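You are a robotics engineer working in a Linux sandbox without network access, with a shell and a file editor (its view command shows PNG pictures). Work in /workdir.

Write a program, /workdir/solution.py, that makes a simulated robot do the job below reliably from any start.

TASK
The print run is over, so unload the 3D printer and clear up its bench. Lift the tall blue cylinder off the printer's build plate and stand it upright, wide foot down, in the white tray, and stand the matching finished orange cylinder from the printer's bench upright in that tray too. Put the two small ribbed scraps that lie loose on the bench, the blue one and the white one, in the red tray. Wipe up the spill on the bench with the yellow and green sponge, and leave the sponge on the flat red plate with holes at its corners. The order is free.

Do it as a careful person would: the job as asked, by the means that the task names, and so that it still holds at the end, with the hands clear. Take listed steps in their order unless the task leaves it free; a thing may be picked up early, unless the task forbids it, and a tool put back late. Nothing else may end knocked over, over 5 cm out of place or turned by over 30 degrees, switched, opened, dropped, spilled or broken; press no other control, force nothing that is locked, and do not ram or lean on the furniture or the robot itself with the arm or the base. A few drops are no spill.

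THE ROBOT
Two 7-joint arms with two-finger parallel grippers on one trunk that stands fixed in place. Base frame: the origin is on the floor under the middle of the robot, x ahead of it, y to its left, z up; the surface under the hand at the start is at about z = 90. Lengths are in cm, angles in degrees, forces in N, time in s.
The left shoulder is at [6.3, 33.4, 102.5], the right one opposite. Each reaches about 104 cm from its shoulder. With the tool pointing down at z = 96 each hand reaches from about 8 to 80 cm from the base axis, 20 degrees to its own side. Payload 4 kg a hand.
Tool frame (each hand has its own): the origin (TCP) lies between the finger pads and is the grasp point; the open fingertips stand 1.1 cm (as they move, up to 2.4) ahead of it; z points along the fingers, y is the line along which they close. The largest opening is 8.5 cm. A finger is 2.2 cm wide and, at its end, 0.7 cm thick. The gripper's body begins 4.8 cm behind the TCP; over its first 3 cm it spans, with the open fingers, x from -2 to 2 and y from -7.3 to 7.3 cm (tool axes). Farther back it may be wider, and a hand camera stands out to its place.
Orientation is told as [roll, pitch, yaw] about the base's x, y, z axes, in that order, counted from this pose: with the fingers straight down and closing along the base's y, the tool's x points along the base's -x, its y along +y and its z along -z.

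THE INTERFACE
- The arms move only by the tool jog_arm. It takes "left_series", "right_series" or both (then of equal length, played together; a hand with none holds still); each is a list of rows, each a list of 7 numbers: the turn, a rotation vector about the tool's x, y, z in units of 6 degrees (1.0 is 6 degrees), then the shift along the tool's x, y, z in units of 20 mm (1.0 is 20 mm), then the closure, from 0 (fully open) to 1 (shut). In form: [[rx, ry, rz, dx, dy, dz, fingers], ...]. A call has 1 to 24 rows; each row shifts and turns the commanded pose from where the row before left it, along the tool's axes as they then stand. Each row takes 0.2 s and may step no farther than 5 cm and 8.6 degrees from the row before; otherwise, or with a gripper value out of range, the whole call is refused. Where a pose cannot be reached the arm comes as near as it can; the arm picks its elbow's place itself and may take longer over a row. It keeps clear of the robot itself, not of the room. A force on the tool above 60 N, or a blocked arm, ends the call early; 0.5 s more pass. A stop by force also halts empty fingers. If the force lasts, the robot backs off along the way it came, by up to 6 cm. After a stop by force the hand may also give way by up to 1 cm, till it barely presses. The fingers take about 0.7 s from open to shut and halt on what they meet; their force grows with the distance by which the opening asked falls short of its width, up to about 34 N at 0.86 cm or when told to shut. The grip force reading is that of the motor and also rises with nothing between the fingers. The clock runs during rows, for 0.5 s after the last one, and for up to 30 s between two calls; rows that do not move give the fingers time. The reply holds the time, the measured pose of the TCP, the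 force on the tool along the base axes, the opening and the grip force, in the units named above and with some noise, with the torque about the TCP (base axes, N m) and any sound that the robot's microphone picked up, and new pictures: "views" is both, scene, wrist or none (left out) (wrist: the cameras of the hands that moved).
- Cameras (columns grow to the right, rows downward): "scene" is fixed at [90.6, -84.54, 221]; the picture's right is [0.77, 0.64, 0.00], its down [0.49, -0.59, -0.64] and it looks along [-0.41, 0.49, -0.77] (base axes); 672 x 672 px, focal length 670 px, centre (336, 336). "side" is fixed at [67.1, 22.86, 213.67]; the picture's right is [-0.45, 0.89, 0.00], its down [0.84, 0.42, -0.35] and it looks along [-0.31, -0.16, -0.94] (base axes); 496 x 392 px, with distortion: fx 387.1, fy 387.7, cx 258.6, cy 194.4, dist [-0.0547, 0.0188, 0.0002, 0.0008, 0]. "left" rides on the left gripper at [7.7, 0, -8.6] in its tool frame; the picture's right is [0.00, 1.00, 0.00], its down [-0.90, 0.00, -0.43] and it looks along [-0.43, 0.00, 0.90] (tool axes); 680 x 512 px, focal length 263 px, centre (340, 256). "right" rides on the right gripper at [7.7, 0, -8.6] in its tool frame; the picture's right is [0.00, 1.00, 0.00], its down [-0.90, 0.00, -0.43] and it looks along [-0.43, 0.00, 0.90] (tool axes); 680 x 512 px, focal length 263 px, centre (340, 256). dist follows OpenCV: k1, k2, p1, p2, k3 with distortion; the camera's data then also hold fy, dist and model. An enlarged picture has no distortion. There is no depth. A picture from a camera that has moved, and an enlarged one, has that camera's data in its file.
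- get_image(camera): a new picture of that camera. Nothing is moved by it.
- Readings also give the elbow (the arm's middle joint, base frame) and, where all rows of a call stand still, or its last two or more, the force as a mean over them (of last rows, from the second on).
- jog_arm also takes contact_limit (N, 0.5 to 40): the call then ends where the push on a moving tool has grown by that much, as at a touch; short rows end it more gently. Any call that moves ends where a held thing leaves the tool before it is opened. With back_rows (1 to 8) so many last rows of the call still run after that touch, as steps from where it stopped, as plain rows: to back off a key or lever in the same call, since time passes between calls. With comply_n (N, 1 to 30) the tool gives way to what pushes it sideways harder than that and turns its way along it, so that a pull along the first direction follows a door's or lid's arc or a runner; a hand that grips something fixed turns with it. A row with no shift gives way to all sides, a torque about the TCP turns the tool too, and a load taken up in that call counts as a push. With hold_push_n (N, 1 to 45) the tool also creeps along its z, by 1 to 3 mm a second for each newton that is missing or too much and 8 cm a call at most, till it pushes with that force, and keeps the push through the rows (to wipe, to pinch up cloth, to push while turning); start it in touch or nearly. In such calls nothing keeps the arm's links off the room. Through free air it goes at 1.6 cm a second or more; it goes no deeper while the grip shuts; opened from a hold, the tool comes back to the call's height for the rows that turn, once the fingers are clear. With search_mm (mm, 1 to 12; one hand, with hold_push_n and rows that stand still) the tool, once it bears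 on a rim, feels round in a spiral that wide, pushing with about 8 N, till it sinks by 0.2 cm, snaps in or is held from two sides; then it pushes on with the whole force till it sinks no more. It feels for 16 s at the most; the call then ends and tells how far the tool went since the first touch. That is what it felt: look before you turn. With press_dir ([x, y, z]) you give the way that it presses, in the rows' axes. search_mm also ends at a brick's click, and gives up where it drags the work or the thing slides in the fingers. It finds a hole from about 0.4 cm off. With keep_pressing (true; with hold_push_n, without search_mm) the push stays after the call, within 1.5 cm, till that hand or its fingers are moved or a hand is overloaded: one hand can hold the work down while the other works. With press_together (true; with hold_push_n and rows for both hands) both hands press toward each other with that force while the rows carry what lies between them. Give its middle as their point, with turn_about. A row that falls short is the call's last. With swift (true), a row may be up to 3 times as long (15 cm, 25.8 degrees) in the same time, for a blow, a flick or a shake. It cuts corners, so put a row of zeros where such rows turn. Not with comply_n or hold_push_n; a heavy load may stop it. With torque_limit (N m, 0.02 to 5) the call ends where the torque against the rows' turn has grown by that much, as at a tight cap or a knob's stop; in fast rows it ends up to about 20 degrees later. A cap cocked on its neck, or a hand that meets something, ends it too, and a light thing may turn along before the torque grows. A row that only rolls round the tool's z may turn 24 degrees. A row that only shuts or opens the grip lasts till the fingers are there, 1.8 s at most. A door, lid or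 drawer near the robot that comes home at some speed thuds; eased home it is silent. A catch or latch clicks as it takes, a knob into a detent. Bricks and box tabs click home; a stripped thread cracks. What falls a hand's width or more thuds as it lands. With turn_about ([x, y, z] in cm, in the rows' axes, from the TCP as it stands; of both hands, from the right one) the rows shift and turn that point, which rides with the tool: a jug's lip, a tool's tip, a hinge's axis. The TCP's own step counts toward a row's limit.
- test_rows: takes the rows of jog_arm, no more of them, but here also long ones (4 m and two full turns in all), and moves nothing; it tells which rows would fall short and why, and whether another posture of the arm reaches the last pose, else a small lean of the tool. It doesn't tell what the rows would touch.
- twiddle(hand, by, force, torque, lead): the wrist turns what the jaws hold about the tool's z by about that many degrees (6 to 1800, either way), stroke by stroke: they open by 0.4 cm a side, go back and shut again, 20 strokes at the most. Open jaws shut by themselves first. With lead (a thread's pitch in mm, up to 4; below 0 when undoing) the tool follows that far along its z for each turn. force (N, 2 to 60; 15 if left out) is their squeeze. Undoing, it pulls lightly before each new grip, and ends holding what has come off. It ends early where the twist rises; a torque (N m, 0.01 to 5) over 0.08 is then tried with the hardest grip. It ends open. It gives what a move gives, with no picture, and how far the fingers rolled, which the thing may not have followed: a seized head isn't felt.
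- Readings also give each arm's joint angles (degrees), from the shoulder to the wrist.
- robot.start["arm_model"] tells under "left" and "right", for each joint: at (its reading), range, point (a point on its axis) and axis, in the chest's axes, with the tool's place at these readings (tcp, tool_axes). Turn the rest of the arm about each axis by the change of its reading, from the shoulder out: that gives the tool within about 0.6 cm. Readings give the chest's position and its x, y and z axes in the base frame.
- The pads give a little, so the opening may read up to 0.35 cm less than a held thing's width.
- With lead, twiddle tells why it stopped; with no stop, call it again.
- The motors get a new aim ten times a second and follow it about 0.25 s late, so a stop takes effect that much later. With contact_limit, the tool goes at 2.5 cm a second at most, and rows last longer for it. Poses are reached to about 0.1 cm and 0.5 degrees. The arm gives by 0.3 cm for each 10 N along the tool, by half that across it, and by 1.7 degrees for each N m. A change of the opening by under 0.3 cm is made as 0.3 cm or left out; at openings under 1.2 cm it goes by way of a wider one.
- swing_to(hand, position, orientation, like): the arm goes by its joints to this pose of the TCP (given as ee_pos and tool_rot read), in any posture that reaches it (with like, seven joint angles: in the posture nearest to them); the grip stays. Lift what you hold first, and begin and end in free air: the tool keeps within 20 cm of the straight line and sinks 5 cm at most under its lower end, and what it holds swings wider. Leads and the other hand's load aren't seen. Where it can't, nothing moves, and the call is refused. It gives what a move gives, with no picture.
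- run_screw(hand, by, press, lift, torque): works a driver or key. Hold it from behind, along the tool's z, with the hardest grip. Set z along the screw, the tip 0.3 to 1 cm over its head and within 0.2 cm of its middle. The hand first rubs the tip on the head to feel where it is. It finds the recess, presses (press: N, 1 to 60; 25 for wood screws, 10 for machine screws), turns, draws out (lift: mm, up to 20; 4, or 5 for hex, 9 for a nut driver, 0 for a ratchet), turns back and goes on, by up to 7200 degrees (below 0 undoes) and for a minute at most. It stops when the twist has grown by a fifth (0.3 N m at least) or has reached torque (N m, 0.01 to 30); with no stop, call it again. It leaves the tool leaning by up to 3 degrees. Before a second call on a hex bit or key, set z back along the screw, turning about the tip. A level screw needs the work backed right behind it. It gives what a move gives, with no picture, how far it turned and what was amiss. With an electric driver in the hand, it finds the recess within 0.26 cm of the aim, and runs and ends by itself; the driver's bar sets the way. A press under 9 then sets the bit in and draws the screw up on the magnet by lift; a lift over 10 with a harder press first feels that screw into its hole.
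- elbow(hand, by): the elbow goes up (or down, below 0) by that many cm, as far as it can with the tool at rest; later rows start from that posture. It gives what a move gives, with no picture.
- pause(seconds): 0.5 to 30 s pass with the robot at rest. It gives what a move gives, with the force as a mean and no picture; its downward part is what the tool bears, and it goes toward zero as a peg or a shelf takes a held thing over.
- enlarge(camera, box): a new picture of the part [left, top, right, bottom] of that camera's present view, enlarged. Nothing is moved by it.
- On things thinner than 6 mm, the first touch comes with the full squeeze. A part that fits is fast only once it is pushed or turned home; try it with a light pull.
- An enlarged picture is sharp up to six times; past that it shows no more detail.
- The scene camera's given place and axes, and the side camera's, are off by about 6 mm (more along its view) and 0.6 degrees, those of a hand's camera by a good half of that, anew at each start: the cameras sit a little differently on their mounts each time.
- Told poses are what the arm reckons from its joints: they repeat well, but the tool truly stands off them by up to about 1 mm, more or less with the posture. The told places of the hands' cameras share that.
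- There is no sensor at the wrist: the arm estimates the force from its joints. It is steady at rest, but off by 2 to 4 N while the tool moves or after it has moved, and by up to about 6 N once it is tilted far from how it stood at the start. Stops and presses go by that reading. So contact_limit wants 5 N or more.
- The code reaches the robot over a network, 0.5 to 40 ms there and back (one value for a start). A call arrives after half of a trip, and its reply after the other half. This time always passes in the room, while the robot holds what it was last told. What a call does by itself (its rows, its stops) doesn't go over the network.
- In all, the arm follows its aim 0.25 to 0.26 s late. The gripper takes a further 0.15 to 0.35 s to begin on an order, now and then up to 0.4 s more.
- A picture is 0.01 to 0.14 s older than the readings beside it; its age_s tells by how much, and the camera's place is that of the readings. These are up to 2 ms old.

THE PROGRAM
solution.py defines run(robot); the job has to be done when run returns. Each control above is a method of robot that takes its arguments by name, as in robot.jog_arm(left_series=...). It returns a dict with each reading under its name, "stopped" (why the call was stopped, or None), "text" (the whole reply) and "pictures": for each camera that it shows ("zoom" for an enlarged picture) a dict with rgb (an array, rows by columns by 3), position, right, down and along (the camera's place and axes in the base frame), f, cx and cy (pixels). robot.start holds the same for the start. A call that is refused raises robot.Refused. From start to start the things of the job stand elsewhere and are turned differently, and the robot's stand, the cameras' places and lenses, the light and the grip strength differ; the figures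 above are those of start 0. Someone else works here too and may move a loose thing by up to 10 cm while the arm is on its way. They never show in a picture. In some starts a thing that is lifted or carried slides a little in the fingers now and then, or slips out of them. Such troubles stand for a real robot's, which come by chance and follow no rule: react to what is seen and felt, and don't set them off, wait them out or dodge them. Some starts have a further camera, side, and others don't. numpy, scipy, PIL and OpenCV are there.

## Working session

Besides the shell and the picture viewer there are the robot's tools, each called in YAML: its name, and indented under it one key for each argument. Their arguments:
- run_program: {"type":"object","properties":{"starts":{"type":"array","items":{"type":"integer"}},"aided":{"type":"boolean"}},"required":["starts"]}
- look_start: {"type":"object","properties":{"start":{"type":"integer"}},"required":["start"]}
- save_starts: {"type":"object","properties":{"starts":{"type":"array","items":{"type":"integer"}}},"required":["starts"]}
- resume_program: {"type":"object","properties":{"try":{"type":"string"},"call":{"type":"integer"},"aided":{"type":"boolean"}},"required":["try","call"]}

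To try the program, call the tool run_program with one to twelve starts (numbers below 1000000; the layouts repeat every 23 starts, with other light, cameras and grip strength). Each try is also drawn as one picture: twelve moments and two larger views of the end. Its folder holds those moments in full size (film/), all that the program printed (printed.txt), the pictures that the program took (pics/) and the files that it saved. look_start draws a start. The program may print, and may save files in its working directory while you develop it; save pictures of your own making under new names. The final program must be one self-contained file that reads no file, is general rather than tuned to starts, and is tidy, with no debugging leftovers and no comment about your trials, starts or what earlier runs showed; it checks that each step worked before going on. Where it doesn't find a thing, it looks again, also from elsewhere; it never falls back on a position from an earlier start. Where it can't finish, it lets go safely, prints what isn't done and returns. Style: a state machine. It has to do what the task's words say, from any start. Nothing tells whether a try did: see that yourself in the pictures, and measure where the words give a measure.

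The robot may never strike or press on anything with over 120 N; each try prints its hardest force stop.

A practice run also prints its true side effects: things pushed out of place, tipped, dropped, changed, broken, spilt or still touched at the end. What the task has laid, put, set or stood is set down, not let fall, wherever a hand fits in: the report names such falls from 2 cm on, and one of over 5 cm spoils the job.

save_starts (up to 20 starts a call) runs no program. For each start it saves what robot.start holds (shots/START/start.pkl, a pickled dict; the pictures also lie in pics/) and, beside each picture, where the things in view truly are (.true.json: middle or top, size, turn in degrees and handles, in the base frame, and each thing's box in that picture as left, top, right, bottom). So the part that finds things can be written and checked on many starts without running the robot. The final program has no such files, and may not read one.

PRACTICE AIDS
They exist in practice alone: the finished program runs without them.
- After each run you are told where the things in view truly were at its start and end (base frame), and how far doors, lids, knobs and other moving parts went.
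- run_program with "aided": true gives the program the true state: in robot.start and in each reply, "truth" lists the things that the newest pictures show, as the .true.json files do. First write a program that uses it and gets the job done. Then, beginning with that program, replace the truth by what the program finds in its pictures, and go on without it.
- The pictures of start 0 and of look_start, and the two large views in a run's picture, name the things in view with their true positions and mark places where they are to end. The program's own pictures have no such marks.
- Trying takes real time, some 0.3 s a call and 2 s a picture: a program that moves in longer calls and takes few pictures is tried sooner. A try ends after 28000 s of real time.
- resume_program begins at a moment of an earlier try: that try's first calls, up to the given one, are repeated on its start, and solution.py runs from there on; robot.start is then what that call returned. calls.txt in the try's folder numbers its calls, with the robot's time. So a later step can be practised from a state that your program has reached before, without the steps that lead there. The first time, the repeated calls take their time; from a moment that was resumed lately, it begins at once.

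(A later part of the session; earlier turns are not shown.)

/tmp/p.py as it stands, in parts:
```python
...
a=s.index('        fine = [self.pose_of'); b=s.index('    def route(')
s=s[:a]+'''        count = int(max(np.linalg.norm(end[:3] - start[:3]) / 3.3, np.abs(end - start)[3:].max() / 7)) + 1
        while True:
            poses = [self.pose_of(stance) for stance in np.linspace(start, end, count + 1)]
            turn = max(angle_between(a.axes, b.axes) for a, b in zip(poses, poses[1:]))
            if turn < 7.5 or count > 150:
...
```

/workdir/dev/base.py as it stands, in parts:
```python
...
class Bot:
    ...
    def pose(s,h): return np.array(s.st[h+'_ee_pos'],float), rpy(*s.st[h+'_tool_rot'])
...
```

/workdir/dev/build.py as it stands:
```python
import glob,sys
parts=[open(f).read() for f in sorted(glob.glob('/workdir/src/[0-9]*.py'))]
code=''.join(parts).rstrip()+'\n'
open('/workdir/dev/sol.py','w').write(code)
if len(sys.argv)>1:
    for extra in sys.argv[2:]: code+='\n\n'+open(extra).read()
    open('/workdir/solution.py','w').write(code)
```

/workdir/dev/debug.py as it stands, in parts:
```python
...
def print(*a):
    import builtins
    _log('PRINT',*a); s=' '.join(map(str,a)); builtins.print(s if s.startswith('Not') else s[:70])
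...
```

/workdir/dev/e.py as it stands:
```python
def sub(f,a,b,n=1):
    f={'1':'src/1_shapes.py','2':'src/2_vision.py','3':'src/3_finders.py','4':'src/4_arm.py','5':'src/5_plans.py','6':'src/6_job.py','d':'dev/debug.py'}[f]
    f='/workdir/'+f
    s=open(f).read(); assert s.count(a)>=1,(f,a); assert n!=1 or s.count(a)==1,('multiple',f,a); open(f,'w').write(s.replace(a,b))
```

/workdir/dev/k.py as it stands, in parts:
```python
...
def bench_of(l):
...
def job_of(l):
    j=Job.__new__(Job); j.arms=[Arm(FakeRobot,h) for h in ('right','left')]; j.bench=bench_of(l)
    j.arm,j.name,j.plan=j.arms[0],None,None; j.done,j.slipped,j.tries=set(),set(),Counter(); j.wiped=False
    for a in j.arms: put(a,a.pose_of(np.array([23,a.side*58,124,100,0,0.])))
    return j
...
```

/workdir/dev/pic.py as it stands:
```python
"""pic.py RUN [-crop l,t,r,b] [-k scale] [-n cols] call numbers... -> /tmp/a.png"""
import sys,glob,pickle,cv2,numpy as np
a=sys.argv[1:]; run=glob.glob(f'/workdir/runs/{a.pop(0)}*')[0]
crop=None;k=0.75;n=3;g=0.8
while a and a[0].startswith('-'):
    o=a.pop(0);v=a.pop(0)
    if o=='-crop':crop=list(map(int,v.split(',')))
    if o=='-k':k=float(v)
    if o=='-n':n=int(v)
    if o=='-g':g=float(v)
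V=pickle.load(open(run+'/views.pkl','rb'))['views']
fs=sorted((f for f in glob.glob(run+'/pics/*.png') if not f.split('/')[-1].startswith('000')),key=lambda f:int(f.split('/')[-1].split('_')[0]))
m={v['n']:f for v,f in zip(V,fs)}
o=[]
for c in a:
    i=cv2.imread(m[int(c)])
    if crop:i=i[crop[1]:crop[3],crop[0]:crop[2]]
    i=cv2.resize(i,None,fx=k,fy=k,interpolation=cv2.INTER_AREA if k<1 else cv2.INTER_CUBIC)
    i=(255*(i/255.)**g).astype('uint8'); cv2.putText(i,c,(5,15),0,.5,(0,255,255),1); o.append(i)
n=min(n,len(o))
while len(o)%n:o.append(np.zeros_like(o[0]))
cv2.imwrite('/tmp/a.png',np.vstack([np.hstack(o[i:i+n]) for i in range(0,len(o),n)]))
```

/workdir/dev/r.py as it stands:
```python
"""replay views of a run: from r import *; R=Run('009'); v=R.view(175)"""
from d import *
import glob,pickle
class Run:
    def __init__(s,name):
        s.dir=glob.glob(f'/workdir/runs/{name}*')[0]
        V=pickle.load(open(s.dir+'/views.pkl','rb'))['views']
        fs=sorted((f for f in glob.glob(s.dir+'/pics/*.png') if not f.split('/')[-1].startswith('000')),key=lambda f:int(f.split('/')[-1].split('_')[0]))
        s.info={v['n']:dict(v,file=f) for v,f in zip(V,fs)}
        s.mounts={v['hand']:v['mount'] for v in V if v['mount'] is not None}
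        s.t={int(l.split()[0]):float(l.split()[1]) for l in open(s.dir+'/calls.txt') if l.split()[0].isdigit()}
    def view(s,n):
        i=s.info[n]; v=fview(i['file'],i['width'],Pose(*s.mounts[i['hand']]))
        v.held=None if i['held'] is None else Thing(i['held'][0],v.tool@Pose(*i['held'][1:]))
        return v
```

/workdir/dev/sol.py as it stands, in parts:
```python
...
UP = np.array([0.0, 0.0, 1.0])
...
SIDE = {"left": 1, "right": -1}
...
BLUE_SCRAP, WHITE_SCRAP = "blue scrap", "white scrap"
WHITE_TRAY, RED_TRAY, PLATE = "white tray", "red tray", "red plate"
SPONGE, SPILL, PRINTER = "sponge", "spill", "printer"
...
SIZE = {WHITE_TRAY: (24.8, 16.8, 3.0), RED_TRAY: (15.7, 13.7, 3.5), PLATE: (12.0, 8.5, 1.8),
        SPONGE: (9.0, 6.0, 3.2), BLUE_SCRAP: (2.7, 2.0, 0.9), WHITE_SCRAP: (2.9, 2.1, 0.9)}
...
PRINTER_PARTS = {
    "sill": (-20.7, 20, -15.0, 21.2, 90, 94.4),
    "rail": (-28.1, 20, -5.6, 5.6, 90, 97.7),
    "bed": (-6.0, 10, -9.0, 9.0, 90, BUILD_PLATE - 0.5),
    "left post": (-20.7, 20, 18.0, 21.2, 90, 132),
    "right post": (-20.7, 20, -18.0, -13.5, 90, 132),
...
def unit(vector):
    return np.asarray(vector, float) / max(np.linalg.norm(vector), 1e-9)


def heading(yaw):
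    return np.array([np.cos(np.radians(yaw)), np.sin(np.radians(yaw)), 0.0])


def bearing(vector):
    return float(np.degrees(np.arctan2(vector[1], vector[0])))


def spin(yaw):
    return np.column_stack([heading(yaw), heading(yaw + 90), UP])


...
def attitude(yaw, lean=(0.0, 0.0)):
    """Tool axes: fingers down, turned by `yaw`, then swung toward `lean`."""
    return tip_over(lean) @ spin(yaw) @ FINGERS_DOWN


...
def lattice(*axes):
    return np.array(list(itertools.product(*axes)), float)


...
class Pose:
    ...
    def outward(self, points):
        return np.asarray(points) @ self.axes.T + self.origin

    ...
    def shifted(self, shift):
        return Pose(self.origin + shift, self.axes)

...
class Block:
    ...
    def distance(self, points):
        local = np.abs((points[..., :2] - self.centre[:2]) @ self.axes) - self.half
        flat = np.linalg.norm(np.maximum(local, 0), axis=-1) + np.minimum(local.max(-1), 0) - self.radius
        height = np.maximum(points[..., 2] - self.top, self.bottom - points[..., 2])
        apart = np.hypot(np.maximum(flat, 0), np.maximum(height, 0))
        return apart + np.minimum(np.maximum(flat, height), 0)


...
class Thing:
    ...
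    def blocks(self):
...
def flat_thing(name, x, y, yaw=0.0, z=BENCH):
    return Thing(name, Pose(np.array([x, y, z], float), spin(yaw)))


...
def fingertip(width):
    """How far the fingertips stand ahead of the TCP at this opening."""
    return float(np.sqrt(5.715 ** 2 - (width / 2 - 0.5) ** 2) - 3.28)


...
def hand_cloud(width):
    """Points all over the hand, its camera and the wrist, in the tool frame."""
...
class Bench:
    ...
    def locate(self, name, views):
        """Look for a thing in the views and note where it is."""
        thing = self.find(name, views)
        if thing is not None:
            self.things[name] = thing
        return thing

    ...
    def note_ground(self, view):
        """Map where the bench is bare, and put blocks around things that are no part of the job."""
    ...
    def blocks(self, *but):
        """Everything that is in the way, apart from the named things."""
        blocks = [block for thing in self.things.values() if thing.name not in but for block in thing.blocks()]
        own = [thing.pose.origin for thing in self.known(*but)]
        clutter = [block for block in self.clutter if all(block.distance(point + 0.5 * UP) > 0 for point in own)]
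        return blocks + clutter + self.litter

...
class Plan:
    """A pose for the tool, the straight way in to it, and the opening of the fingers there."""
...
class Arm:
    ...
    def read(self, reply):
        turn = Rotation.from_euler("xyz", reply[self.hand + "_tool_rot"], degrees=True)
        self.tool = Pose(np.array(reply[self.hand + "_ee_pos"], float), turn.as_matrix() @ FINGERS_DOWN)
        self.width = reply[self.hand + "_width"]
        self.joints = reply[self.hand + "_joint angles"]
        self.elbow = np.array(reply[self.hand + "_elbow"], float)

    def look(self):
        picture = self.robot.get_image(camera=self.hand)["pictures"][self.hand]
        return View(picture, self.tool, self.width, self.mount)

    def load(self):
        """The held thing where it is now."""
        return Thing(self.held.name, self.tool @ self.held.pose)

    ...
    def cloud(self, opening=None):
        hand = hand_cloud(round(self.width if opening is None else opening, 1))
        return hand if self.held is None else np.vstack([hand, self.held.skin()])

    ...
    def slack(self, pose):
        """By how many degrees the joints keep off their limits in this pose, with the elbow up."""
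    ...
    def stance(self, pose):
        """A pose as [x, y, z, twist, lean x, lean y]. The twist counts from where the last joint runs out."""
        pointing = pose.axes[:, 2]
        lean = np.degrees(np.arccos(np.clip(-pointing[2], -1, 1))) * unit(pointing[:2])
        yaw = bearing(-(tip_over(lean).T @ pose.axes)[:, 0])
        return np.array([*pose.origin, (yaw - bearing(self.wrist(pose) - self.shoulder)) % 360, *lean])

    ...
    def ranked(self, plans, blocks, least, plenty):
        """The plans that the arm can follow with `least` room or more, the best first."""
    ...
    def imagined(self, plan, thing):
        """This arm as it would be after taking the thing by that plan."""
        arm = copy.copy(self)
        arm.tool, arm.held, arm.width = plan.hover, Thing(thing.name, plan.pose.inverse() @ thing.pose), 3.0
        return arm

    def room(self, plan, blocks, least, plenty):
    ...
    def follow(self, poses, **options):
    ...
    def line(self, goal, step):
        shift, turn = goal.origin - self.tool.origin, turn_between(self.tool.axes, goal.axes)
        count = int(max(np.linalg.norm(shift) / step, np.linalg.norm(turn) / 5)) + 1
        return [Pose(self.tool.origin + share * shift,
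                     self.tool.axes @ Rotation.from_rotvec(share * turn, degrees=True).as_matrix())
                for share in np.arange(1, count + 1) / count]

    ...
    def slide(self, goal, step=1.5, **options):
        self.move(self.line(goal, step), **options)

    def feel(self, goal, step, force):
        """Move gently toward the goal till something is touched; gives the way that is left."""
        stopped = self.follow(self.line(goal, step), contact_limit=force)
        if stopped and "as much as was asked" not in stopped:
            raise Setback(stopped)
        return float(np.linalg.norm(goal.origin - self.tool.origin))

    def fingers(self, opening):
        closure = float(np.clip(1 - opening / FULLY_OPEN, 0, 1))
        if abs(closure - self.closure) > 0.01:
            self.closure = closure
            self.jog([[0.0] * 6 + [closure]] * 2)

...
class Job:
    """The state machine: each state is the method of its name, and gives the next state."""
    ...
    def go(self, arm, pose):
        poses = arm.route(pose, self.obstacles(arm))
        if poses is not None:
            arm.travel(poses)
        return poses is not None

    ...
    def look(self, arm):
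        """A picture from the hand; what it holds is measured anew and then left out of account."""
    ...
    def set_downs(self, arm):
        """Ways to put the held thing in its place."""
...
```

```bash
cd /workdir && sed -n '/== FIND orange cylinder/,$p' runs/014_start12/log.txt | sed -n '/== FIND blue scrap/,$p' | cut -c1-170 | head -44; sed -n '/== CARRY blue scrap/,/== FIND sponge/p' runs/014_start15/log.txt | cut -c1-170 | head -44;  python3 dev/pic.py 014_start12 -n 2 -k 1 -g 0.7 -crop 100,100,580,420 87 97
```

```text
== FIND blue scrap call 288 cpu 70
 look 293_left [44, 19, 117, 141, 0, 0] w 6.0 j [26, 12, 8, 71, -2, 97, 42]
  find red tray [45.47 16.24 90.  ] yaw 6 | [(0.94)]
  litter [([41.0, 19.2], [0.7, 1.4]), ([45.6, 17.5], [1.6, 1.3]), ([46.2, 12.4], [1.4, 1.1])]
 look 296_left [51, 4, 108, 149, 7, -13] w 6.0 j [32, 21, 6, 76, -11, 71, 36]
  find blue scrap [54.82 -3.12 90.  ] yaw 120 area 3.9 | [[((3.0), ([55., -3.]), 3.9)]]
== REACH blue scrap call 296 cpu 71
  fingers 4.46 4.52
  grasp left [54.82 -3.12 92.58 67.    0.    0.  ] open 4.46 room 1.33 8.7s
== GRIP blue scrap call 299 cpu 80
 look 300_left [55, -3, 100, 67, 0, 0] w 4.52 j [32, 45, -10, 49, 7, 87, 110]
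  find blue scrap [54.67 -3.15 90.  ] yaw 132 area 4.5 | [[((3.5), ([55., -3.]), 4.5)]]
  feel left 0.03 [54.64 -3.17 92.58]
  fingers 0 1.79
== CARRY blue scrap call 306 cpu 80
  place ([41.5, 14.5, 93.6, 58.2, 14.1, 5.1], 0.47, 2.9) 1.4s
 look 309_left [41, 14, 100, 58, 14, 5] w 1.79 j [28, 10, -10, 107, 17, 57, 113]
  find red tray [45.21 16.23 90.  ] yaw 6 | [(0.93)]
== SET_DOWN blue scrap call 309 cpu 81
  feel left 0.09 [41.42 14.42 94.72]
  feel left 0.08 [41.46 14.45 93.67]
  fingers 2.99 3.0
== CHECK blue scrap call 313 cpu 81
 look 316_left [45, 17, 110, 63, 0, 0] w 3.0 j [20, 15, -4, 79, 1, 86, 117]
  find blue scrap [41.56 14.65 90.38] yaw 130 area 3.7 | [[((2.9), ([42., 15.]), 3.7)]]
  litter [([45.5, 17.7], [1.4, 1.6]), ([40.8, 19.5], [1.0, 1.6]), ([46.2, 12.6], [1.4, 1.5])]
== CHOOSE blue scrap call 316 cpu 81
== INSPECT blue scrap call 316 cpu 81
 look 321_right [41, -16, 122, 272, 0, 0] w 5.97 j [40, 12, 20, 61, -4, 108, 98]
  find white tray [ 39.1  -13.36  90.  ] yaw 93 | [(np.float32(0.094), (1.0), (1.0), ([14, 14, 14, 14]))]
  find orange cylinder [ 39.7  -18.96  90.38] yaw 0 | [(0.83)]
 look 326_left [48, 18, 117, 60, 0, 0] w 3.0 j [18, 18, -2, 62, 1, 100, 120]
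  find red tray [45.38 16.27 90.  ] yaw 6 | [(0.92)]
  litter [([45.5, 17.6], [1.6, 1.2]), ([41.0, 19.3], [0.7, 1.2]), ([46.0, 12.5], [1.5, 1.0]), ([41.5, 14.6], [0.9, 1.1])]
  find white scrap [45.45 17.54 90.38] yaw 39 area 4.8 | [[((3.1), ([45., 18.]), 4.8)]]
  find blue scrap [41.52 14.62 90.38] yaw 119 area 3.5 | [[((2.6), ([42., 15.]), 3.5)]]
 look 329_left [44, 39, 114, 52, 0, 0] w 3.0 j [-3, 10, 8, 79, -2, 91, 130]
  find red plate [42.46 35.8  90.  ] yaw 79 | [(0.78)]
  find sponge [42.52 35.58 91.8 ] yaw -100 | [(0.97)]
 look 332_left [32, 14, 112, 57, 0, 0] w 3.0 j [21, 2, -15, 91, 0, 88, 124]
  clean True [array([0.  , 0.01, 0.01, 0.02])]
== FINISH blue scrap call 332 cpu 82
PRINT Not done: the blue cylinder is not in the white tray.
== CARRY blue scrap call 78 cpu 24
  place ([46.9, 22.9, 94.1, 94.5, 0.0, 0.0], 0.93, 1.5) 0.6s
 look 081_left [47, 23, 101, 94, 0, 0] w 1.79 j [20, 18, 9, 93, -3, 70, 89]
  find red tray [47.97 26.74 90.  ] yaw 94 | [(0.95)]
== SET_DOWN blue scrap call 81 cpu 25
  stop row 6 (left hand): the held thing left the tool; the commanded p [46.88 22.77 95.41] w 0.0
!! SETBACK stopped in row 6 (left hand): the held thing left the tool; the commanded pose is now the measured one
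PRINT set_down (blue scrap): stopped in row 6 (left hand): the held thing left the tool; the commanded pose is now the measured one
== RECOVER blue scrap call 82 cpu 25
== CHOOSE blue scrap call 84 cpu 25
== FIND blue scrap call 84 cpu 25
 look 087_left [48, 30, 117, 105, 0, 0] w 0.0 j [13, 14, 13, 68, -3, 98, 79]
  find red tray [48.04 26.87 90.  ] yaw 94 | [(0.91)]
  litter [([44.2, 25.5], [0.7, 1.4]), ([49.2, 27.1], [1.2, 1.6]), ([47.5, 21.8], [1.2, 0.4])]
 look 090_left [41, 28, 109, 192, 7, -19] w 0.0 j [12, 1, 21, 100, -21, 76, -6]
  find blue scrap [47.59 22.53 90.38] yaw 170 area 4.6 | [[((3.2), ([48., 23.]), 4.6)]]
  litter [([44.4, 26.1], [1.5, 1.6]), ([49.3, 27.2], [1.3, 1.7]), ([51.2, 31.4], [1.1, 1.0])]
== REACH blue scrap call 90 cpu 25
  fingers 4.67 4.67
  grasp left [ 47.61  22.53  92.96 114.73   0.     0.  ] open 4.67 room 0.88 4.0s
== GRIP blue scrap call 93 cpu 29
 look 094_left [48, 23, 100, 115, 0, 0] w 4.71 j [20, 19, 9, 92, -3, 69, 69]
  find blue scrap [47.46 22.82 90.38] yaw 10 area 4.5 | [[((3.5), ([47., 23.]), 4.5)]]
  feel left 0.08 [47.41 22.8  92.92]
  fingers 0 2.65
== CARRY blue scrap call 100 cpu 29
  place ([49.5, 23.3, 93.1, 113.1, 0.0, 0.0], 0.82, 0.6) 0.2s
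 look 103_left [50, 23, 100, 113, 0, 0] w 2.65 j [19, 21, 10, 90, -4, 70, 71]
  find red tray [48.   26.71 90.  ] yaw 94 | [(0.96)]
== SET_DOWN blue scrap call 103 cpu 30
  feel left 0.04 [49.51 23.36 94.31]
  feel left 0.04 [49.47 23.35 93.17]
  fingers 3.85 3.89
== CHECK blue scrap call 107 cpu 30
 look 110_left [49, 27, 110, 108, 0, 0] w 3.89 j [14, 16, 9, 77, -2, 87, 75]
  find blue scrap [49.49 23.26 90.38] yaw 10 area 4.4 | [[((3.2), ([49., 23.]), 4.4)]]
  litter [([51.3, 31.1], [1.4, 1.0]), ([44.3, 25.8], [1.3, 1.6]), ([49.3, 26.7], [1.3, 2.1])]
== CHOOSE blue scrap call 110 cpu 30
== FIND sponge call 110 cpu 30
```

View /tmp/a.png

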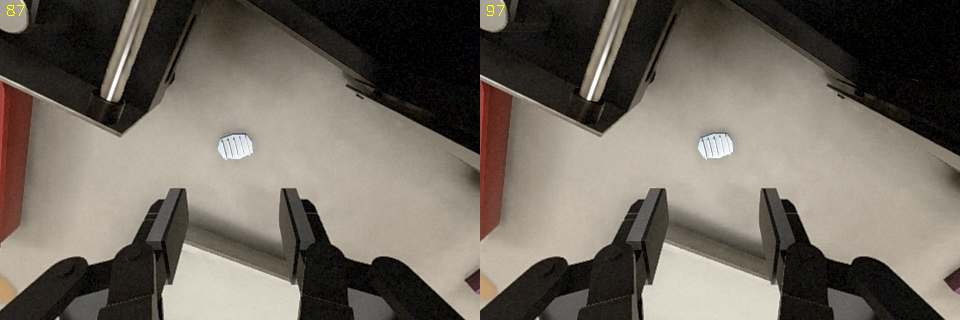

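```bash
cd /workdir && cat > solution.py <<'E'
def run(robot):
    robot.pause(seconds=1)
E
sed -n 40,46p runs/014_start12/calls.txt
```

```text
40 48.0 s jog_arm
41 49.0 s pause
42 49.2 s test_rows
43 54.5 s jog_arm
44 57.9 s jog_arm
45 58.9 s pause
46 59.0 s test_rows
```

resume_program:
  try: "014_start12"
  call: 45

```text
start 12: the program ran to its end; ended at 60 s after 1 calls; force stops 0; side effects: stray scrap was dropped, not set down; sponge was laid on the spill, not wiped over it; support scrap was let fall 6 cm into its place; picture: runs/015_start12/film.png
truly, at the start (base frame, cm): blue cylinder middle [83.3, 7.7, 106.1], turned -92.0 degrees; finished parts tray top [39.2, -13.6, 90.3], turned -87.0 degrees; printed cylinder middle [34.5, -37.9, 96.8], turned -64.0 degrees; support scrap middle [54.8, -3.1, 90.5], turned 132.0 degrees; scrap tray middle [45.4, 16.3, 91.7], turned -174.0 degrees; support scrap middle [27.4, -53.6, 90.5], turned 122.0 degrees; sponge middle [28.9, 37.4, 91.6]; printed base plate middle [42.4, 35.8, 90.9], turned 79.0 degrees; finished parts tray middle [39.2, -13.6, 91.5], turned -87.0 degrees; cable chain middle [65.5, 13.7, 122.9], slid to 0.0 (shut 0.0, open 5.2); support scrap middle [40.9, 19.2, 90.9], turned -64.0 degrees; support scrap middle [46.3, 12.5, 90.9], turned -110.0 degrees; printer print button middle [61.9, -17.1, 105.2], slid to -0.0 (shut 0.0, open 0.2); printer heat button middle [61.9, -20.3, 105.2], slid to -0.0 (shut 0.0, open 0.2); printer purge button middle [61.9, -23.5, 105.2], slid to -0.0 (shut 0.0, open 0.2); printer home button middle [61.9, -17.1, 102.4], slid to -0.0 (shut 0.0, open 0.2)
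truly, at the end (base frame, cm): blue cylinder middle [83.3, 7.7, 106.1], turned -92.0 degrees; finished parts tray top [39.2, -13.6, 90.3], turned -87.0 degrees; printed cylinder middle [34.5, -37.9, 96.8], turned -64.0 degrees; support scrap middle [54.8, -3.1, 90.5], turned 132.0 degrees; scrap tray middle [45.4, 16.3, 91.7], turned -174.0 degrees; support scrap middle [46.6, 21.3, 90.9], turned 9.0 degrees; sponge middle [28.9, 37.4, 91.6]; printed base plate middle [42.4, 35.8, 90.9], turned 79.0 degrees; support scrap middle [40.9, 19.2, 90.9], turned -64.0 degrees; support scrap middle [46.3, 12.5, 90.9], turned -110.0 degrees; foam glue dabber middle [56.5, 32.5, 92.5]; open glue pot middle [52.0, 38.5, 90.9], turned -90.0 degrees; finished parts tray middle [39.2, -13.6, 91.5], turned -87.0 degrees; cable chain middle [65.5, 13.7, 122.9], slid to 0.0 (shut 0.0, open 5.2); printer gantry middle [72.3, 6.4, 121.9], slid to 0.0 (shut 0.0, open 16.2); printer power switch middle [61.7, -17.8, 95.9], turned to 12.0 degrees (shut -12.0, open 12.0)
truly, parts that move: cable chain slides from 0 (shut) to 52 (open) mm: 0 at the start, 0 to 0 on the way, 0 at the end; printer print button slides from 0 (shut) to 2 (open) mm: -0 at the start, -0 to -0 on the way, -0 at the end; printer heat button slides from 0 (shut) to 2 (open) mm: -0 at the start, -0 to -0 on the way, -0 at the end; printer purge button slides from 0 (shut) to 2 (open) mm: -0 at the start, -0 to -0 on the way, -0 at the end; printer home button slides from 0 (shut) to 2 (open) mm: -0 at the start, -0 to -0 on the way, -0 at the end; printer gantry slides from 0 (shut) to 162 (open) mm: 0 at the start, 0 to 0 on the way, 0 at the end; print head slides from 0 (shut) to 100 (open) mm: 0 at the start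, 0 to 0 on the way, 0 at the end; printer bed out button slides from 0 (shut) to 2 (open) mm: -0 at the start, -0 to -0 on the way, -0 at the end
```

resume_program:
  try: "014_start15"
  call: 84

```text
start 15: the program ran to its end; ended at 155 s after 1 calls; force stops 0; side effects: sponge was laid on the spill, not wiped over it; picture: runs/016_start15/film.png
truly, at the start (base frame, cm): blue cylinder middle [88.3, 12.7, 106.1], turned -92.0 degrees; finished parts tray top [39.5, -11.8, 90.3], turned 155.0 degrees; printed cylinder middle [38.6, -48.5, 96.8], turned -79.0 degrees; support scrap middle [65.6, -4.1, 90.5], turned -101.0 degrees; scrap tray middle [48.0, 27.0, 91.7], turned 94.0 degrees; support scrap middle [53.5, -37.9, 90.5], turned 53.0 degrees; sponge middle [31.3, 46.9, 91.6]; printed base plate middle [51.0, 55.7, 90.9], turned 22.0 degrees; open glue pot middle [57.0, 43.5, 90.9], turned -90.0 degrees; support scrap middle [51.1, 31.3, 90.9], turned -156.0 degrees; memory stick middle [60.0, -29.2, 93.0], turned -90.0 degrees; support scrap middle [44.2, 26.2, 90.9], turned 158.0 degrees; foam glue dabber middle [61.5, 37.5, 92.5]; memory stick middle [60.0, -25.8, 93.0], turned -90.0 degrees; stick rack middle [60.0, -27.5, 90.7], turned -90.0 degrees; sanding block middle [60.5, 69.0, 91.5], turned -32.0 degrees
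truly, at the end (base frame, cm): blue cylinder middle [88.3, 12.7, 106.1], turned -92.0 degrees; finished parts tray top [39.5, -11.8, 90.3], turned 155.0 degrees; printed cylinder middle [38.6, -48.5, 96.8], turned -79.0 degrees; support scrap middle [47.5, 22.8, 90.9], turned 1.0 degrees; scrap tray middle [48.0, 27.0, 91.7], turned 94.0 degrees; support scrap middle [49.2, 27.2, 90.9], turned 98.0 degrees; sponge middle [31.3, 46.9, 91.6]; printed base plate middle [51.0, 55.7, 90.9], turned 22.0 degrees; support scrap middle [44.2, 26.2, 90.9], turned 158.0 degrees; support scrap middle [51.1, 31.3, 90.9], turned -156.0 degrees; foam glue dabber middle [61.5, 37.5, 92.5]; open glue pot middle [57.0, 43.5, 90.9], turned -90.0 degrees; cable chain middle [70.5, 18.7, 122.9], slid to 0.0 (shut 0.0, open 5.2); finished parts tray middle [39.5, -11.8, 91.5], turned 155.0 degrees; printer gantry middle [77.3, 11.4, 121.9], slid to 0.0 (shut 0.0, open 16.2); printer unload button middle [66.9, -12.1, 99.7], slid to -0.0 (shut 0.0, open 0.2)
truly, parts that move: printer purge button slides from 0 (shut) to 2 (open) mm: -0 at the start, -0 to -0 on the way, -0 at the end; printer heat button slides from 0 (shut) to 2 (open) mm: -0 at the start, -0 to -0 on the way, -0 at the end; printer print button slides from 0 (shut) to 2 (open) mm: -0 at the start, -0 to -0 on the way, -0 at the end; laptop lid turns from 0 (shut) to 135 (open) degrees: 123 at the start, 123 to 123 on the way, 123 at the end; cable chain slides from 0 (shut) to 52 (open) mm: 0 at the start, 0 to 0 on the way, 0 at the end; printer gantry slides from 0 (shut) to 162 (open) mm: 0 at the start, 0 to 0 on the way, 0 at the end; printer bed out button slides from 0 (shut) to 2 (open) mm: -0 at the start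, -0 to -0 on the way, -0 at the end; printer home button slides from 0 (shut) to 2 (open) mm: -0 at the start, -0 to -0 on the way, -0 at the end
```

resume_program:
  try: "014_start12"
  call: 77

```text
start 12: the program ran to its end; ended at 116 s after 1 calls; force stops 0; side effects: sponge was laid on the spill, not wiped over it; support scrap was let fall 5 cm into its place; picture: runs/017_start12/film.png
truly, at the start (base frame, cm): blue cylinder middle [83.3, 7.7, 106.1], turned -92.0 degrees; finished parts tray top [39.2, -13.6, 90.3], turned -87.0 degrees; printed cylinder middle [34.5, -37.9, 96.8], turned -64.0 degrees; support scrap middle [54.8, -3.1, 90.5], turned 132.0 degrees; scrap tray middle [45.4, 16.3, 91.7], turned -174.0 degrees; support scrap middle [27.4, -53.6, 90.5], turned 122.0 degrees; sponge middle [28.9, 37.4, 91.6]; printed base plate middle [42.4, 35.8, 90.9], turned 79.0 degrees; finished parts tray middle [39.2, -13.6, 91.5], turned -87.0 degrees; cable chain middle [65.5, 13.7, 122.9], slid to 0.0 (shut 0.0, open 5.2); support scrap middle [40.9, 19.2, 90.9], turned -64.0 degrees; support scrap middle [46.3, 12.5, 90.9], turned -110.0 degrees; printer print button middle [61.9, -17.1, 105.2], slid to -0.0 (shut 0.0, open 0.2); printer heat button middle [61.9, -20.3, 105.2], slid to -0.0 (shut 0.0, open 0.2); printer purge button middle [61.9, -23.5, 105.2], slid to -0.0 (shut 0.0, open 0.2); printer home button middle [61.9, -17.1, 102.4], slid to -0.0 (shut 0.0, open 0.2)
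truly, at the end (base frame, cm): blue cylinder middle [83.3, 7.7, 106.1], turned -92.0 degrees; finished parts tray top [39.2, -13.6, 90.3], turned -87.0 degrees; printed cylinder middle [34.5, -37.9, 96.8], turned -64.0 degrees; support scrap middle [54.8, -3.1, 90.5], turned 132.0 degrees; scrap tray middle [45.4, 16.3, 91.7], turned -174.0 degrees; support scrap middle [45.5, 17.6, 90.9], turned 10.0 degrees; sponge middle [28.9, 37.4, 91.6]; printed base plate middle [42.4, 35.8, 90.9], turned 79.0 degrees; support scrap middle [40.9, 19.2, 90.9], turned -64.0 degrees; support scrap middle [46.3, 12.5, 90.9], turned -110.0 degrees; foam glue dabber middle [56.5, 32.5, 92.5]; cable chain middle [65.5, 13.7, 122.9], slid to 0.0 (shut 0.0, open 5.2); open glue pot middle [52.0, 38.5, 90.9], turned -90.0 degrees; printer gantry middle [72.3, 6.4, 121.9], slid to 0.0 (shut 0.0, open 16.2); print head middle [76.2, 3.5, 122.2], slid to 0.0 (shut 0.0, open 10.0); finished parts tray middle [39.2, -13.6, 91.5], turned -87.0 degrees
truly, parts that move: cable chain slides from 0 (shut) to 52 (open) mm: 0 at the start, 0 to 0 on the way, 0 at the end; printer print button slides from 0 (shut) to 2 (open) mm: -0 at the start, -0 to -0 on the way, -0 at the end; printer heat button slides from 0 (shut) to 2 (open) mm: -0 at the start, -0 to -0 on the way, -0 at the end; printer purge button slides from 0 (shut) to 2 (open) mm: -0 at the start, -0 to -0 on the way, -0 at the end; printer home button slides from 0 (shut) to 2 (open) mm: -0 at the start, -0 to -0 on the way, -0 at the end; printer gantry slides from 0 (shut) to 162 (open) mm: 0 at the start, 0 to 0 on the way, 0 at the end; print head slides from 0 (shut) to 100 (open) mm: 0 at the start, 0 to 0 on the way, 0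 at the end; laptop lid turns from 0 (shut) to 135 (open) degrees: 123 at the start, 123 to 123 on the way, 123 at the end
```

```bash
cd /workdir && cat > dev/x_drag.py <<'E'
np.set_printoptions(precision=2,suppress=True,linewidth=200)
def run(robot):
    S=dict(robot.start)
    import pickle
    S0=pickle.load(open('/workdir/shots/17/start.pkl','rb')) if 0 else None
    class R:
        start=dict(S,arm_model={h:{'point':[0,(6.3,33.45*SIDE[h],0)]} for h in SIDE},pictures={})
        def __getattr__(s,n): return getattr(robot,n)
    job=Job(R()); b=job.bench
    b.things[PRINTER]=flat_thing(PRINTER,83.1,17.7,0,0)
    arm=job.arms[1]; arm.mount=Pose(np.array([0.14,-0.27,-0.52]),spin(0.57))
    s=b.locate(BLUE_SCRAP,[arm.look()]); print(s.pose.origin)
    arm.fingers(0)
    axes=attitude(0,20*heading(0)+10*heading(90))
    tips=lattice((-1,1),(-.7,.7),[fingertip(0)])@axes.T
    low=tips[tips[:,2].argmin()]
    plan=Plan(Pose(s.pose.origin+0.9*UP-low*(1,0,1)-tips.mean(0)*(0,1,0),axes),-5*UP,0,0)
    print('room',arm.room(plan,b.blocks(BLUE_SCRAP),0,3), job.go(arm,plan.hover))
    print(arm.feel(plan.pose.shifted(-0.6*UP),0.15,5),arm.tool.origin)
    arm.look()
    arm.slide(arm.tool.shifted(np.array([-6,-1,0.])),0.5,hold_push_n=5); print(arm.tool.origin)
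    arm.slide(arm.tool.shifted(7*UP)); arm.fingers(5)
    print(b.locate(BLUE_SCRAP,[arm.look()]).pose.origin)
E
python3 dev/build.py x dev/x_drag.py
python3 - <<'E'
import glob,re,numpy as np
for d in sorted(glob.glob('/workdir/runs/01[124]*')):
    first={};out=[]
    for l in open(d+'/log.txt'):
        m=re.match(r'  find ([a-z ]+) \[\s*([-\d.]+)\s+([-\d.]+)',l)
        if m:
            p=np.array([float(m[2]),float(m[3])]); L=first.setdefault(m[1],[]); L.append(p)
    for n,L in first.items():
        k=len(L) if 'tray' in n or 'plate' in n else 3 if n!='blue cylinder' else 1
        e=max(np.linalg.norm(p-L[0]) for p in L[:k])
        if e>1.5: out.append((n,round(e,1)))
    if out: print(d[-12:],out)
E
```

```text
s/011_start6 [('white tray', np.float64(2.6))]
```

resume_program:
  try: "014_start17"
  call: 63

```text
start 17: the program crashed; ended at 104 s after 7 calls; force stops 0; side effects: sponge was laid on the spill, not wiped over it; picture: runs/018_start17/film.png
truly, at the start (base frame, cm): blue cylinder middle [83.3, 17.7, 106.1], turned -92.0 degrees; finished parts tray top [30.3, -4.7, 90.3], turned 138.0 degrees; printed cylinder middle [22.6, -38.6, 96.8], turned -96.0 degrees; support scrap middle [61.3, 7.1, 90.5], turned 140.0 degrees; scrap tray middle [43.7, 22.8, 91.7], turned 7.0 degrees; support scrap middle [29.0, -21.8, 90.5], turned 34.0 degrees; sponge middle [26.4, 45.9, 91.6]; printed base plate middle [42.7, 37.9, 90.9], turned 26.0 degrees; printer print button middle [61.9, -7.1, 105.2], slid to -0.0 (shut 0.0, open 0.2); printer heat button middle [61.9, -10.3, 105.2], slid to -0.0 (shut 0.0, open 0.2); printer home button middle [61.9, -7.1, 102.4], slid to -0.0 (shut 0.0, open 0.2); printer purge button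 middle [61.9, -13.5, 105.2], slid to -0.0 (shut 0.0, open 0.2); printer bed out button middle [61.9, -10.3, 102.4], slid to -0.0 (shut 0.0, open 0.2); printer stop button middle [61.9, -13.5, 102.4], slid to -0.0 (shut 0.0, open 0.2); printer unload button middle [61.9, -7.1, 99.7], slid to -0.0 (shut 0.0, open 0.2); printer load button middle [61.9, -10.3, 99.7], slid to -0.0 (shut 0.0, open 0.2)
truly, at the end (base frame, cm): blue cylinder middle [83.3, 17.7, 106.1], turned -92.0 degrees; finished parts tray top [30.3, -4.7, 90.3], turned 138.0 degrees; printed cylinder middle [22.6, -38.6, 96.8], turned -96.0 degrees; support scrap middle [61.3, 7.1, 90.5], turned 140.0 degrees; scrap tray middle [43.7, 22.8, 91.7], turned 7.0 degrees; support scrap middle [42.6, 21.5, 90.9], turned 59.0 degrees; sponge middle [26.4, 45.9, 91.6]; printed base plate middle [42.7, 37.9, 90.9], turned 26.0 degrees; printer power switch middle [61.7, -7.8, 95.9], turned to 12.0 degrees (shut -12.0, open 12.0); printer unload button middle [61.9, -7.1, 99.7], slid to -0.0 (shut 0.0, open 0.2); printer home button middle [61.9, -7.1, 102.4], slid to -0.0 (shut 0.0, open 0.2); support scrap middle [48.2, 19.9, 90.9], turned 117.0 degrees; printer print button middle [61.9, -7.1, 105.2], slid to -0.0 (shut 0.0, open 0.2); printer load button middle [61.9, -10.3, 99.7], slid to -0.0 (shut 0.0, open 0.2); printer bed out button middle [61.9, -10.3, 102.4], slid to -0.0 (shut 0.0, open 0.2); printer heat button middle [61.9, -10.3, 105.2], slid to -0.0 (shut 0.0, open 0.2)
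truly, parts that move: printer print button slides from 0 (shut) to 2 (open) mm: -0 at the start, -0 to -0 on the way, -0 at the end; printer heat button slides from 0 (shut) to 2 (open) mm: -0 at the start, -0 to -0 on the way, -0 at the end; printer home button slides from 0 (shut) to 2 (open) mm: -0 at the start, -0 to -0 on the way, -0 at the end; printer purge button slides from 0 (shut) to 2 (open) mm: -0 at the start, -0 to -0 on the way, -0 at the end; printer bed out button slides from 0 (shut) to 2 (open) mm: -0 at the start, -0 to -0 on the way, -0 at the end; printer stop button slides from 0 (shut) to 2 (open) mm: -0 at the start, -0 to -0 on the way, -0 at the end; printer unload button slides from 0 (shut) to 2 (open) mm: -0 at the start, -0 to -0 on the way, -0 at the end; printer load button slides from 0 (shut) to 2 (open) mm: -0 at the start, -0 to -0 on the way, -0 at the end
[61.25  7.02 90.  ]
room -0.7296993606753475 True
4.76939314241371 [61.35  6.67 97.76]
Traceback (most recent call last):
  File "solution.py", line 1901, in run
    arm.slide(arm.tool.shifted(np.array([-6,-1,0.])),0.5,hold_push_n=5); print(arm.tool.origin)
    ~~~~~~~~~^^^^^^^^^^^^^^^^^^^^^^^^^^^^^^^^^^^^^^^^^^^^^^^^^^^^^^^^^^
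  File "solution.py", line 1175, in slide
    self.move(self.line(goal, step), **options)
    ~~~~~~~~~^^^^^^^^^^^^^^^^^^^^^^^^^^^^^^^^^^
  File "solution.py", line 1145, in move
    raise Setback(stopped)
<run_path>.Setback: the arm fell short
```

```bash
cd /workdir/dev && cat > ed2.py <<'E'
from e import sub
sub('5','''def sponge_grasps(sponge):''','''def scrap_presses(scrap):
    """Set the shut fingertips on top of the scrap."""
    tips = lattice((-1, 0, 1), (-0.6, 0, 0.6), [fingertip(0)])
    for yaw, pitch, roll in itertools.product(range(0, 360, 15), (0, 12, -12, 24, -24, 36, -36), (0, 8, -8, 16, -16)):
        axes = attitude(yaw, pitch * heading(yaw) + roll * heading(yaw + 90))
        turned = tips @ axes.T
        lowest = turned[turned[:, 2] < turned[:, 2].min() + 0.05].mean(0)
        pose = Pose(scrap.pose.outward(SIZE[scrap.name][2] * UP) - lowest, axes)
        for way_in in (5 * axes[:, 2], -5 * UP):
            yield Plan(pose, way_in, 0.0, abs(pitch) / 30 + abs(roll) / 16)


def sponge_grasps(sponge):''')
E
python3 ed2.py; cat > x_drag.py <<'E'
np.set_printoptions(precision=2,suppress=True,linewidth=200)
def run(robot):
    S=dict(robot.start)
    class R:
        start=dict(S,arm_model={h:{'point':[0,(6.3,33.45*SIDE[h],0)]} for h in SIDE},pictures={})
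        def __getattr__(s,n): return getattr(robot,n)
    job=Job(R()); b=job.bench
    b.things[PRINTER]=flat_thing(PRINTER,83.1,17.7,0,0)
    arm=job.arms[1]; arm.mount=Pose(np.array([0.14,-0.27,-0.52]),spin(0.57))
    s=b.locate(BLUE_SCRAP,[arm.look()]); print(s.pose.origin)
    arm.fingers(0); blocks=b.blocks(BLUE_SCRAP)
    plan=next(arm.ranked(scrap_presses(s),blocks,0.2,1.0))
    print('room',arm.stance(plan.pose),plan.way_in,arm.room(plan,blocks,0,3), job.go(arm,plan.hover))
    arm.slide(plan.pose.shifted(-1*unit(plan.way_in)),contact_limit=8)
    print(arm.feel(plan.pose.shifted(-0.6*UP),0.15,5),arm.tool.origin,plan.pose.origin)
    arm.look()
    d=np.array([-6,-2,0.])
    print(arm.room(Plan(plan.pose,-d,0,0),blocks,0,3))
    print(arm.follow(arm.line(arm.tool.shifted(d),0.5),hold_push_n=5),arm.tool.origin)
    arm.slide(arm.tool.shifted(7*UP)); arm.fingers(5)
    print(b.locate(BLUE_SCRAP,[arm.look()]).pose.origin)
E
cd ..; python3 dev/build.py x dev/x_drag.py; cd dev; python3 - <<'E'
from k import *
j=job_of(17); t=j.bench.things[BLUE_SCRAP]; blocks=j.bench.blocks(BLUE_SCRAP); a=j.arms[1]
for p in itertools.islice(a.ranked(scrap_presses(t),blocks,0.2,1.0),4): print(a.stance(p.pose),p.way_in,a.room(p,blocks,0,3),p.cost,[round(float(a.room(Plan(p.pose,-6*heading(y),0,0),blocks,0,3)),2) for y in (165,180,195,210,225)])
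j=job_of(10); a=j.arms[1]; j.name=SPONGE; t=j.bench.things[SPONGE]
p=next(a.ranked(sponge_grasps(t),j.bench.blocks(SPONGE),.25,1.5)); a=a.imagined(p,t); a.width=5.0
blocks=j.bench.blocks(SPONGE,PLATE)
for p in j.set_downs(a):
    pts=p.pose.outward(a.cloud(p.opening)); d=[b.distance(pts).min() for b in blocks]; i=np.argmin(d)
    print(a.stance(p.pose).round(),round(a.slack(p.pose)),round(float(a.room(p,blocks,0,3)),2),blocks[i].centre[:2],a.cloud(p.opening)[blocks[i].distance(pts).argmin()])
E
```

```text
[38. 24. 95. 11.  0.  0.] -1 1.28 [41.2  16.01] [ 1.   -5.2   0.79]
[38. 24. 95. 21.  0.  0.] 9 1.28 [41.2  16.01] [ 1.   -5.2   0.79]
[38. 24. 95.  1.  0.  0.] -11 1.29 [41.2  16.01] [-1.   -5.2   0.79]
[38. 24. 95. 31.  0.  0.] 19 1.43 [41.2  16.01] [ 1.   -5.2   0.79]
[ 38.  24.  95. 351.   0.   0.] -3 1.26 [41.2  16.01] [-1.   -5.2   0.79]
[ 38.  24.  95. 191.   0.   0.] 40 1.28 [41.2  16.01] [-1.    5.2   0.79]
[ 38.  24.  95. 201.   0.   0.] 40 1.28 [41.2  16.01] [-1.    5.2   0.79]
[ 38.  24.  95. 181.   0.   0.] 40 1.29 [41.2  16.01] [1.   5.2  0.79]
[ 38.  24.  95. 211.   0.   0.] 40 1.43 [41.2  16.01] [-1.    5.2   0.79]
[ 38.  24.  95. 171.   0.   0.] 40 1.26 [41.2  16.01] [1.   5.2  0.79]
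```

resume_program:
  try: "014_start17"
  call: 63

```text
start 17: the program crashed; ended at 95 s after 2 calls; force stops 0; side effects: sponge was laid on the spill, not wiped over it; picture: runs/019_start17/film.png
truly, at the start (base frame, cm): blue cylinder middle [83.3, 17.7, 106.1], turned -92.0 degrees; finished parts tray top [30.3, -4.7, 90.3], turned 138.0 degrees; printed cylinder middle [22.6, -38.6, 96.8], turned -96.0 degrees; support scrap middle [61.3, 7.1, 90.5], turned 140.0 degrees; scrap tray middle [43.7, 22.8, 91.7], turned 7.0 degrees; support scrap middle [29.0, -21.8, 90.5], turned 34.0 degrees; sponge middle [26.4, 45.9, 91.6]; printed base plate middle [42.7, 37.9, 90.9], turned 26.0 degrees; printer print button middle [61.9, -7.1, 105.2], slid to -0.0 (shut 0.0, open 0.2); printer heat button middle [61.9, -10.3, 105.2], slid to -0.0 (shut 0.0, open 0.2); printer home button middle [61.9, -7.1, 102.4], slid to -0.0 (shut 0.0, open 0.2); printer purge button middle [61.9, -13.5, 105.2], slid to -0.0 (shut 0.0, open 0.2); printer bed out button middle [61.9, -10.3, 102.4], slid to -0.0 (shut 0.0, open 0.2); printer stop button middle [61.9, -13.5, 102.4], slid to -0.0 (shut 0.0, open 0.2); printer unload button middle [61.9, -7.1, 99.7], slid to -0.0 (shut 0.0, open 0.2); printer load button middle [61.9, -10.3, 99.7], slid to -0.0 (shut 0.0, open 0.2)
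truly, at the end (base frame, cm): blue cylinder middle [83.3, 17.7, 106.1], turned -92.0 degrees; finished parts tray top [30.3, -4.7, 90.3], turned 138.0 degrees; printed cylinder middle [22.6, -38.6, 96.8], turned -96.0 degrees; support scrap middle [61.3, 7.1, 90.5], turned 140.0 degrees; scrap tray middle [43.7, 22.8, 91.7], turned 7.0 degrees; support scrap middle [42.6, 21.5, 90.9], turned 59.0 degrees; sponge middle [26.4, 45.9, 91.6]; printed base plate middle [42.7, 37.9, 90.9], turned 26.0 degrees; printer print button middle [61.9, -7.1, 105.2], slid to -0.0 (shut 0.0, open 0.2); printer home button middle [61.9, -7.1, 102.4], slid to -0.0 (shut 0.0, open 0.2); printer unload button middle [61.9, -7.1, 99.7], slid to -0.0 (shut 0.0, open 0.2); printer heat button middle [61.9, -10.3, 105.2], slid to -0.0 (shut 0.0, open 0.2); printer bed out button middle [61.9, -10.3, 102.4], slid to -0.0 (shut 0.0, open 0.2); printer load button middle [61.9, -10.3, 99.7], slid to -0.0 (shut 0.0, open 0.2); support scrap middle [48.2, 19.9, 90.9], turned 117.0 degrees; printer gantry middle [72.3, 16.4, 121.9], slid to 0.0 (shut 0.0, open 16.2)
truly, parts that move: printer print button slides from 0 (shut) to 2 (open) mm: -0 at the start, -0 to -0 on the way, -0 at the end; printer heat button slides from 0 (shut) to 2 (open) mm: -0 at the start, -0 to -0 on the way, -0 at the end; printer home button slides from 0 (shut) to 2 (open) mm: -0 at the start, -0 to -0 on the way, -0 at the end; printer purge button slides from 0 (shut) to 2 (open) mm: -0 at the start, -0 to -0 on the way, -0 at the end; printer bed out button slides from 0 (shut) to 2 (open) mm: -0 at the start, -0 to -0 on the way, -0 at the end; printer stop button slides from 0 (shut) to 2 (open) mm: -0 at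 the start, -0 to -0 on the way, -0 at the end; printer unload button slides from 0 (shut) to 2 (open) mm: -0 at the start, -0 to -0 on the way, -0 at the end; printer load button slides from 0 (shut) to 2 (open) mm: -0 at the start, -0 to -0 on the way, -0 at the end
[61.23  7.   90.  ]
Traceback (most recent call last):
  File "solution.py", line 1904, in run
    plan=next(arm.ranked(scrap_presses(s),blocks,0.2,1.0))
StopIteration
```

```bash
cd /workdir/dev && python3 - <<'E'
from k import *
from r import Run
j=job_of(17); t=j.bench.things[BLUE_SCRAP]; blocks=j.bench.blocks(BLUE_SCRAP); a=j.arms[1]; names=list(PRINTER_PARTS)
res=[]
for p in scrap_presses(t):
    pts=p.pose.outward(hand_cloud(0.0)); d=[b.distance(pts).min() for b in blocks[:len(names)]]; k=np.argsort(d)[:2]
    res.append((round(min(d),2),round(float(a.room(p,blocks,-5,3)),2),round(bearing(-p.pose.axes[:,0])),a.stance(p.pose)[4:].round(),round(a.slack(p.pose)),[(names[i],round(d[i],2),hand_cloud(0.0)[blocks[i].distance(pts).argmin()].round(1).tolist()) for i in k]))
res.sort(key=lambda r:-r[0])
for r in res[:12:2]: print(str(r).replace('np.float64',''))
R=Run('014_start10'); b=bench_of(10); b.bare[:]=False
L=open(R.dir+'/log.txt').read().split('\n')
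for n in sorted(R.info):
    if n>135: break
    if R.info[n]['held'] is None and n not in (21,): 
        old=[(c.centre.round().tolist(),np.round(c.half,1).tolist()) for c in b.clutter]
        b.note_ground(R.view(n)); new=[(c.centre.round().tolist(),np.round(c.half,1).tolist()) for c in b.clutter]
        if new!=old and n>17: print(n,new)
E
grep "litter" ../runs/014_start10/log.txt | head -8 | tail -2; grep "place\|find red" ../runs/014_start10/log.txt | head -14
```

```text
((-0.32), -0.32, -3, array([36.,  8.]), 23, [('sill', (-0.32), [-1.0, -0.7, 2.4]), ('rail', (0.23), [1.9, 5.6, -6.1])])
((-0.32), -0.32, 12, array([33., 17.]), 37, [('sill', (-0.32), [-1.0, -0.7, 2.4]), ('control box', (0.62), [-1.8, -3.5, -3.1])])
((-0.32), -0.32, 177, array([36.,  8.]), 23, [('sill', (-0.32), [1.0, 0.7, 2.4]), ('right post', (0.09), [9.9, 1.3, -10.6])])
((-0.32), -0.32, -168, array([33., 17.]), 37, [('sill', (-0.32), [1.0, 0.7, 2.4]), ('right post', (0.47), [9.9, 1.3, -10.6])])
((-0.33), -0.33, -6, array([36., 16.]), 34, [('sill', (-0.33), [-1.0, -0.7, 2.4]), ('control box', (1.08), [-1.7, -2.8, -2.1])])
((-0.34), -0.34, 9, array([31., 25.]), 48, [('sill', (-0.34), [-1.0, -0.7, 2.4]), ('control box', (0.24), [-1.8, -3.5, -3.1])])
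18 [([51.0, 27.0], [0.9, 0.7]), ([50.0, -38.0], [2.2, 1.5]), ([51.0, 59.0], [3.9, 5.5])]
27 [([51.0, 27.0], [0.9, 0.7]), ([50.0, -38.0], [2.4, 1.2]), ([51.0, 59.0], [3.9, 5.5])]
31 [([51.0, 27.0], [0.9, 0.7]), ([50.0, -38.0], [2.4, 1.2]), ([51.0, 59.0], [3.9, 5.5]), ([13.0, -41.0], [4.0, 1.2]), ([10.0, -28.0], [0.9, 1.8])]
50 [([51.0, 27.0], [0.9, 0.7]), ([50.0, -38.0], [2.2, 1.0]), ([51.0, 59.0], [3.9, 5.5]), ([13.0, -41.0], [4.0, 1.2]), ([10.0, -28.0], [0.9, 1.8])]
105 [([51.0, 27.0], [0.9, 0.7]), ([50.0, -38.0], [2.2, 1.0]), ([51.0, 60.0], [3.9, 5.5]), ([13.0, -41.0], [4.0, 1.2]), ([10.0, -28.0], [0.9, 1.8])]
108 [([52.0, 28.0], [0.7, 0.7]), ([50.0, -38.0], [2.2, 1.0]), ([51.0, 60.0], [3.9, 5.4]), ([13.0, -41.0], [4.0, 1.2]), ([10.0, -28.0], [0.9, 1.8])]
  litter [([43.2, 5.6], [1.1, 1.5]), ([40.0, 11.7], [3.5, 1.6])]
  litter [([43.2, 5.7], [0.8, 1.6]), ([39.2, 10.7], [1.5, 2.5]), ([40.4, 13.6], [1.0, 1.1])]
  find red tray [39.75  9.87 90.  ] yaw 169 | [(0.93)]
  find red plate [37.46 23.77 90.  ] yaw -7 | [(0.96)]
  find red tray [39.96 10.13 90.  ] yaw 168 | [(0.96)]
  find red tray [40.01 10.1  90.  ] yaw 168 | [(0.96)]
  place ([40.0, 10.2, 93.2, 207.8, 0.0, 0.0], 0.78, 0.2) 0.0s
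  find red tray [39.92 10.09 90.  ] yaw 168 | [(0.95)]
  find red tray [39.97 10.1  90.  ] yaw 168 | [(0.94)]
  place ([36.5, 10.8, 93.3, 304.4, 0.0, 0.0], 0.81, 1.1) 0.5s
  find red tray [39.68  9.93 90.  ] yaw 168 | [(0.92)]
  find red plate [37.63 23.84 90.  ] yaw -7 | [(0.99)]
  place ([23.1, 19.0, 93.2, 196.4, -0.2, -0.4], 3.0, 11.1) 0.2s
  find red plate [37.59 24.26 90.  ] yaw -7 | [(0.98)]
  place ([23.0, 19.0, 93.1, 196.3, 0.3, -0.3], 3.0, 10.8) 0.2s
  find red plate [37.61 24.28 90.  ] yaw -7 | [(0.98)]
```

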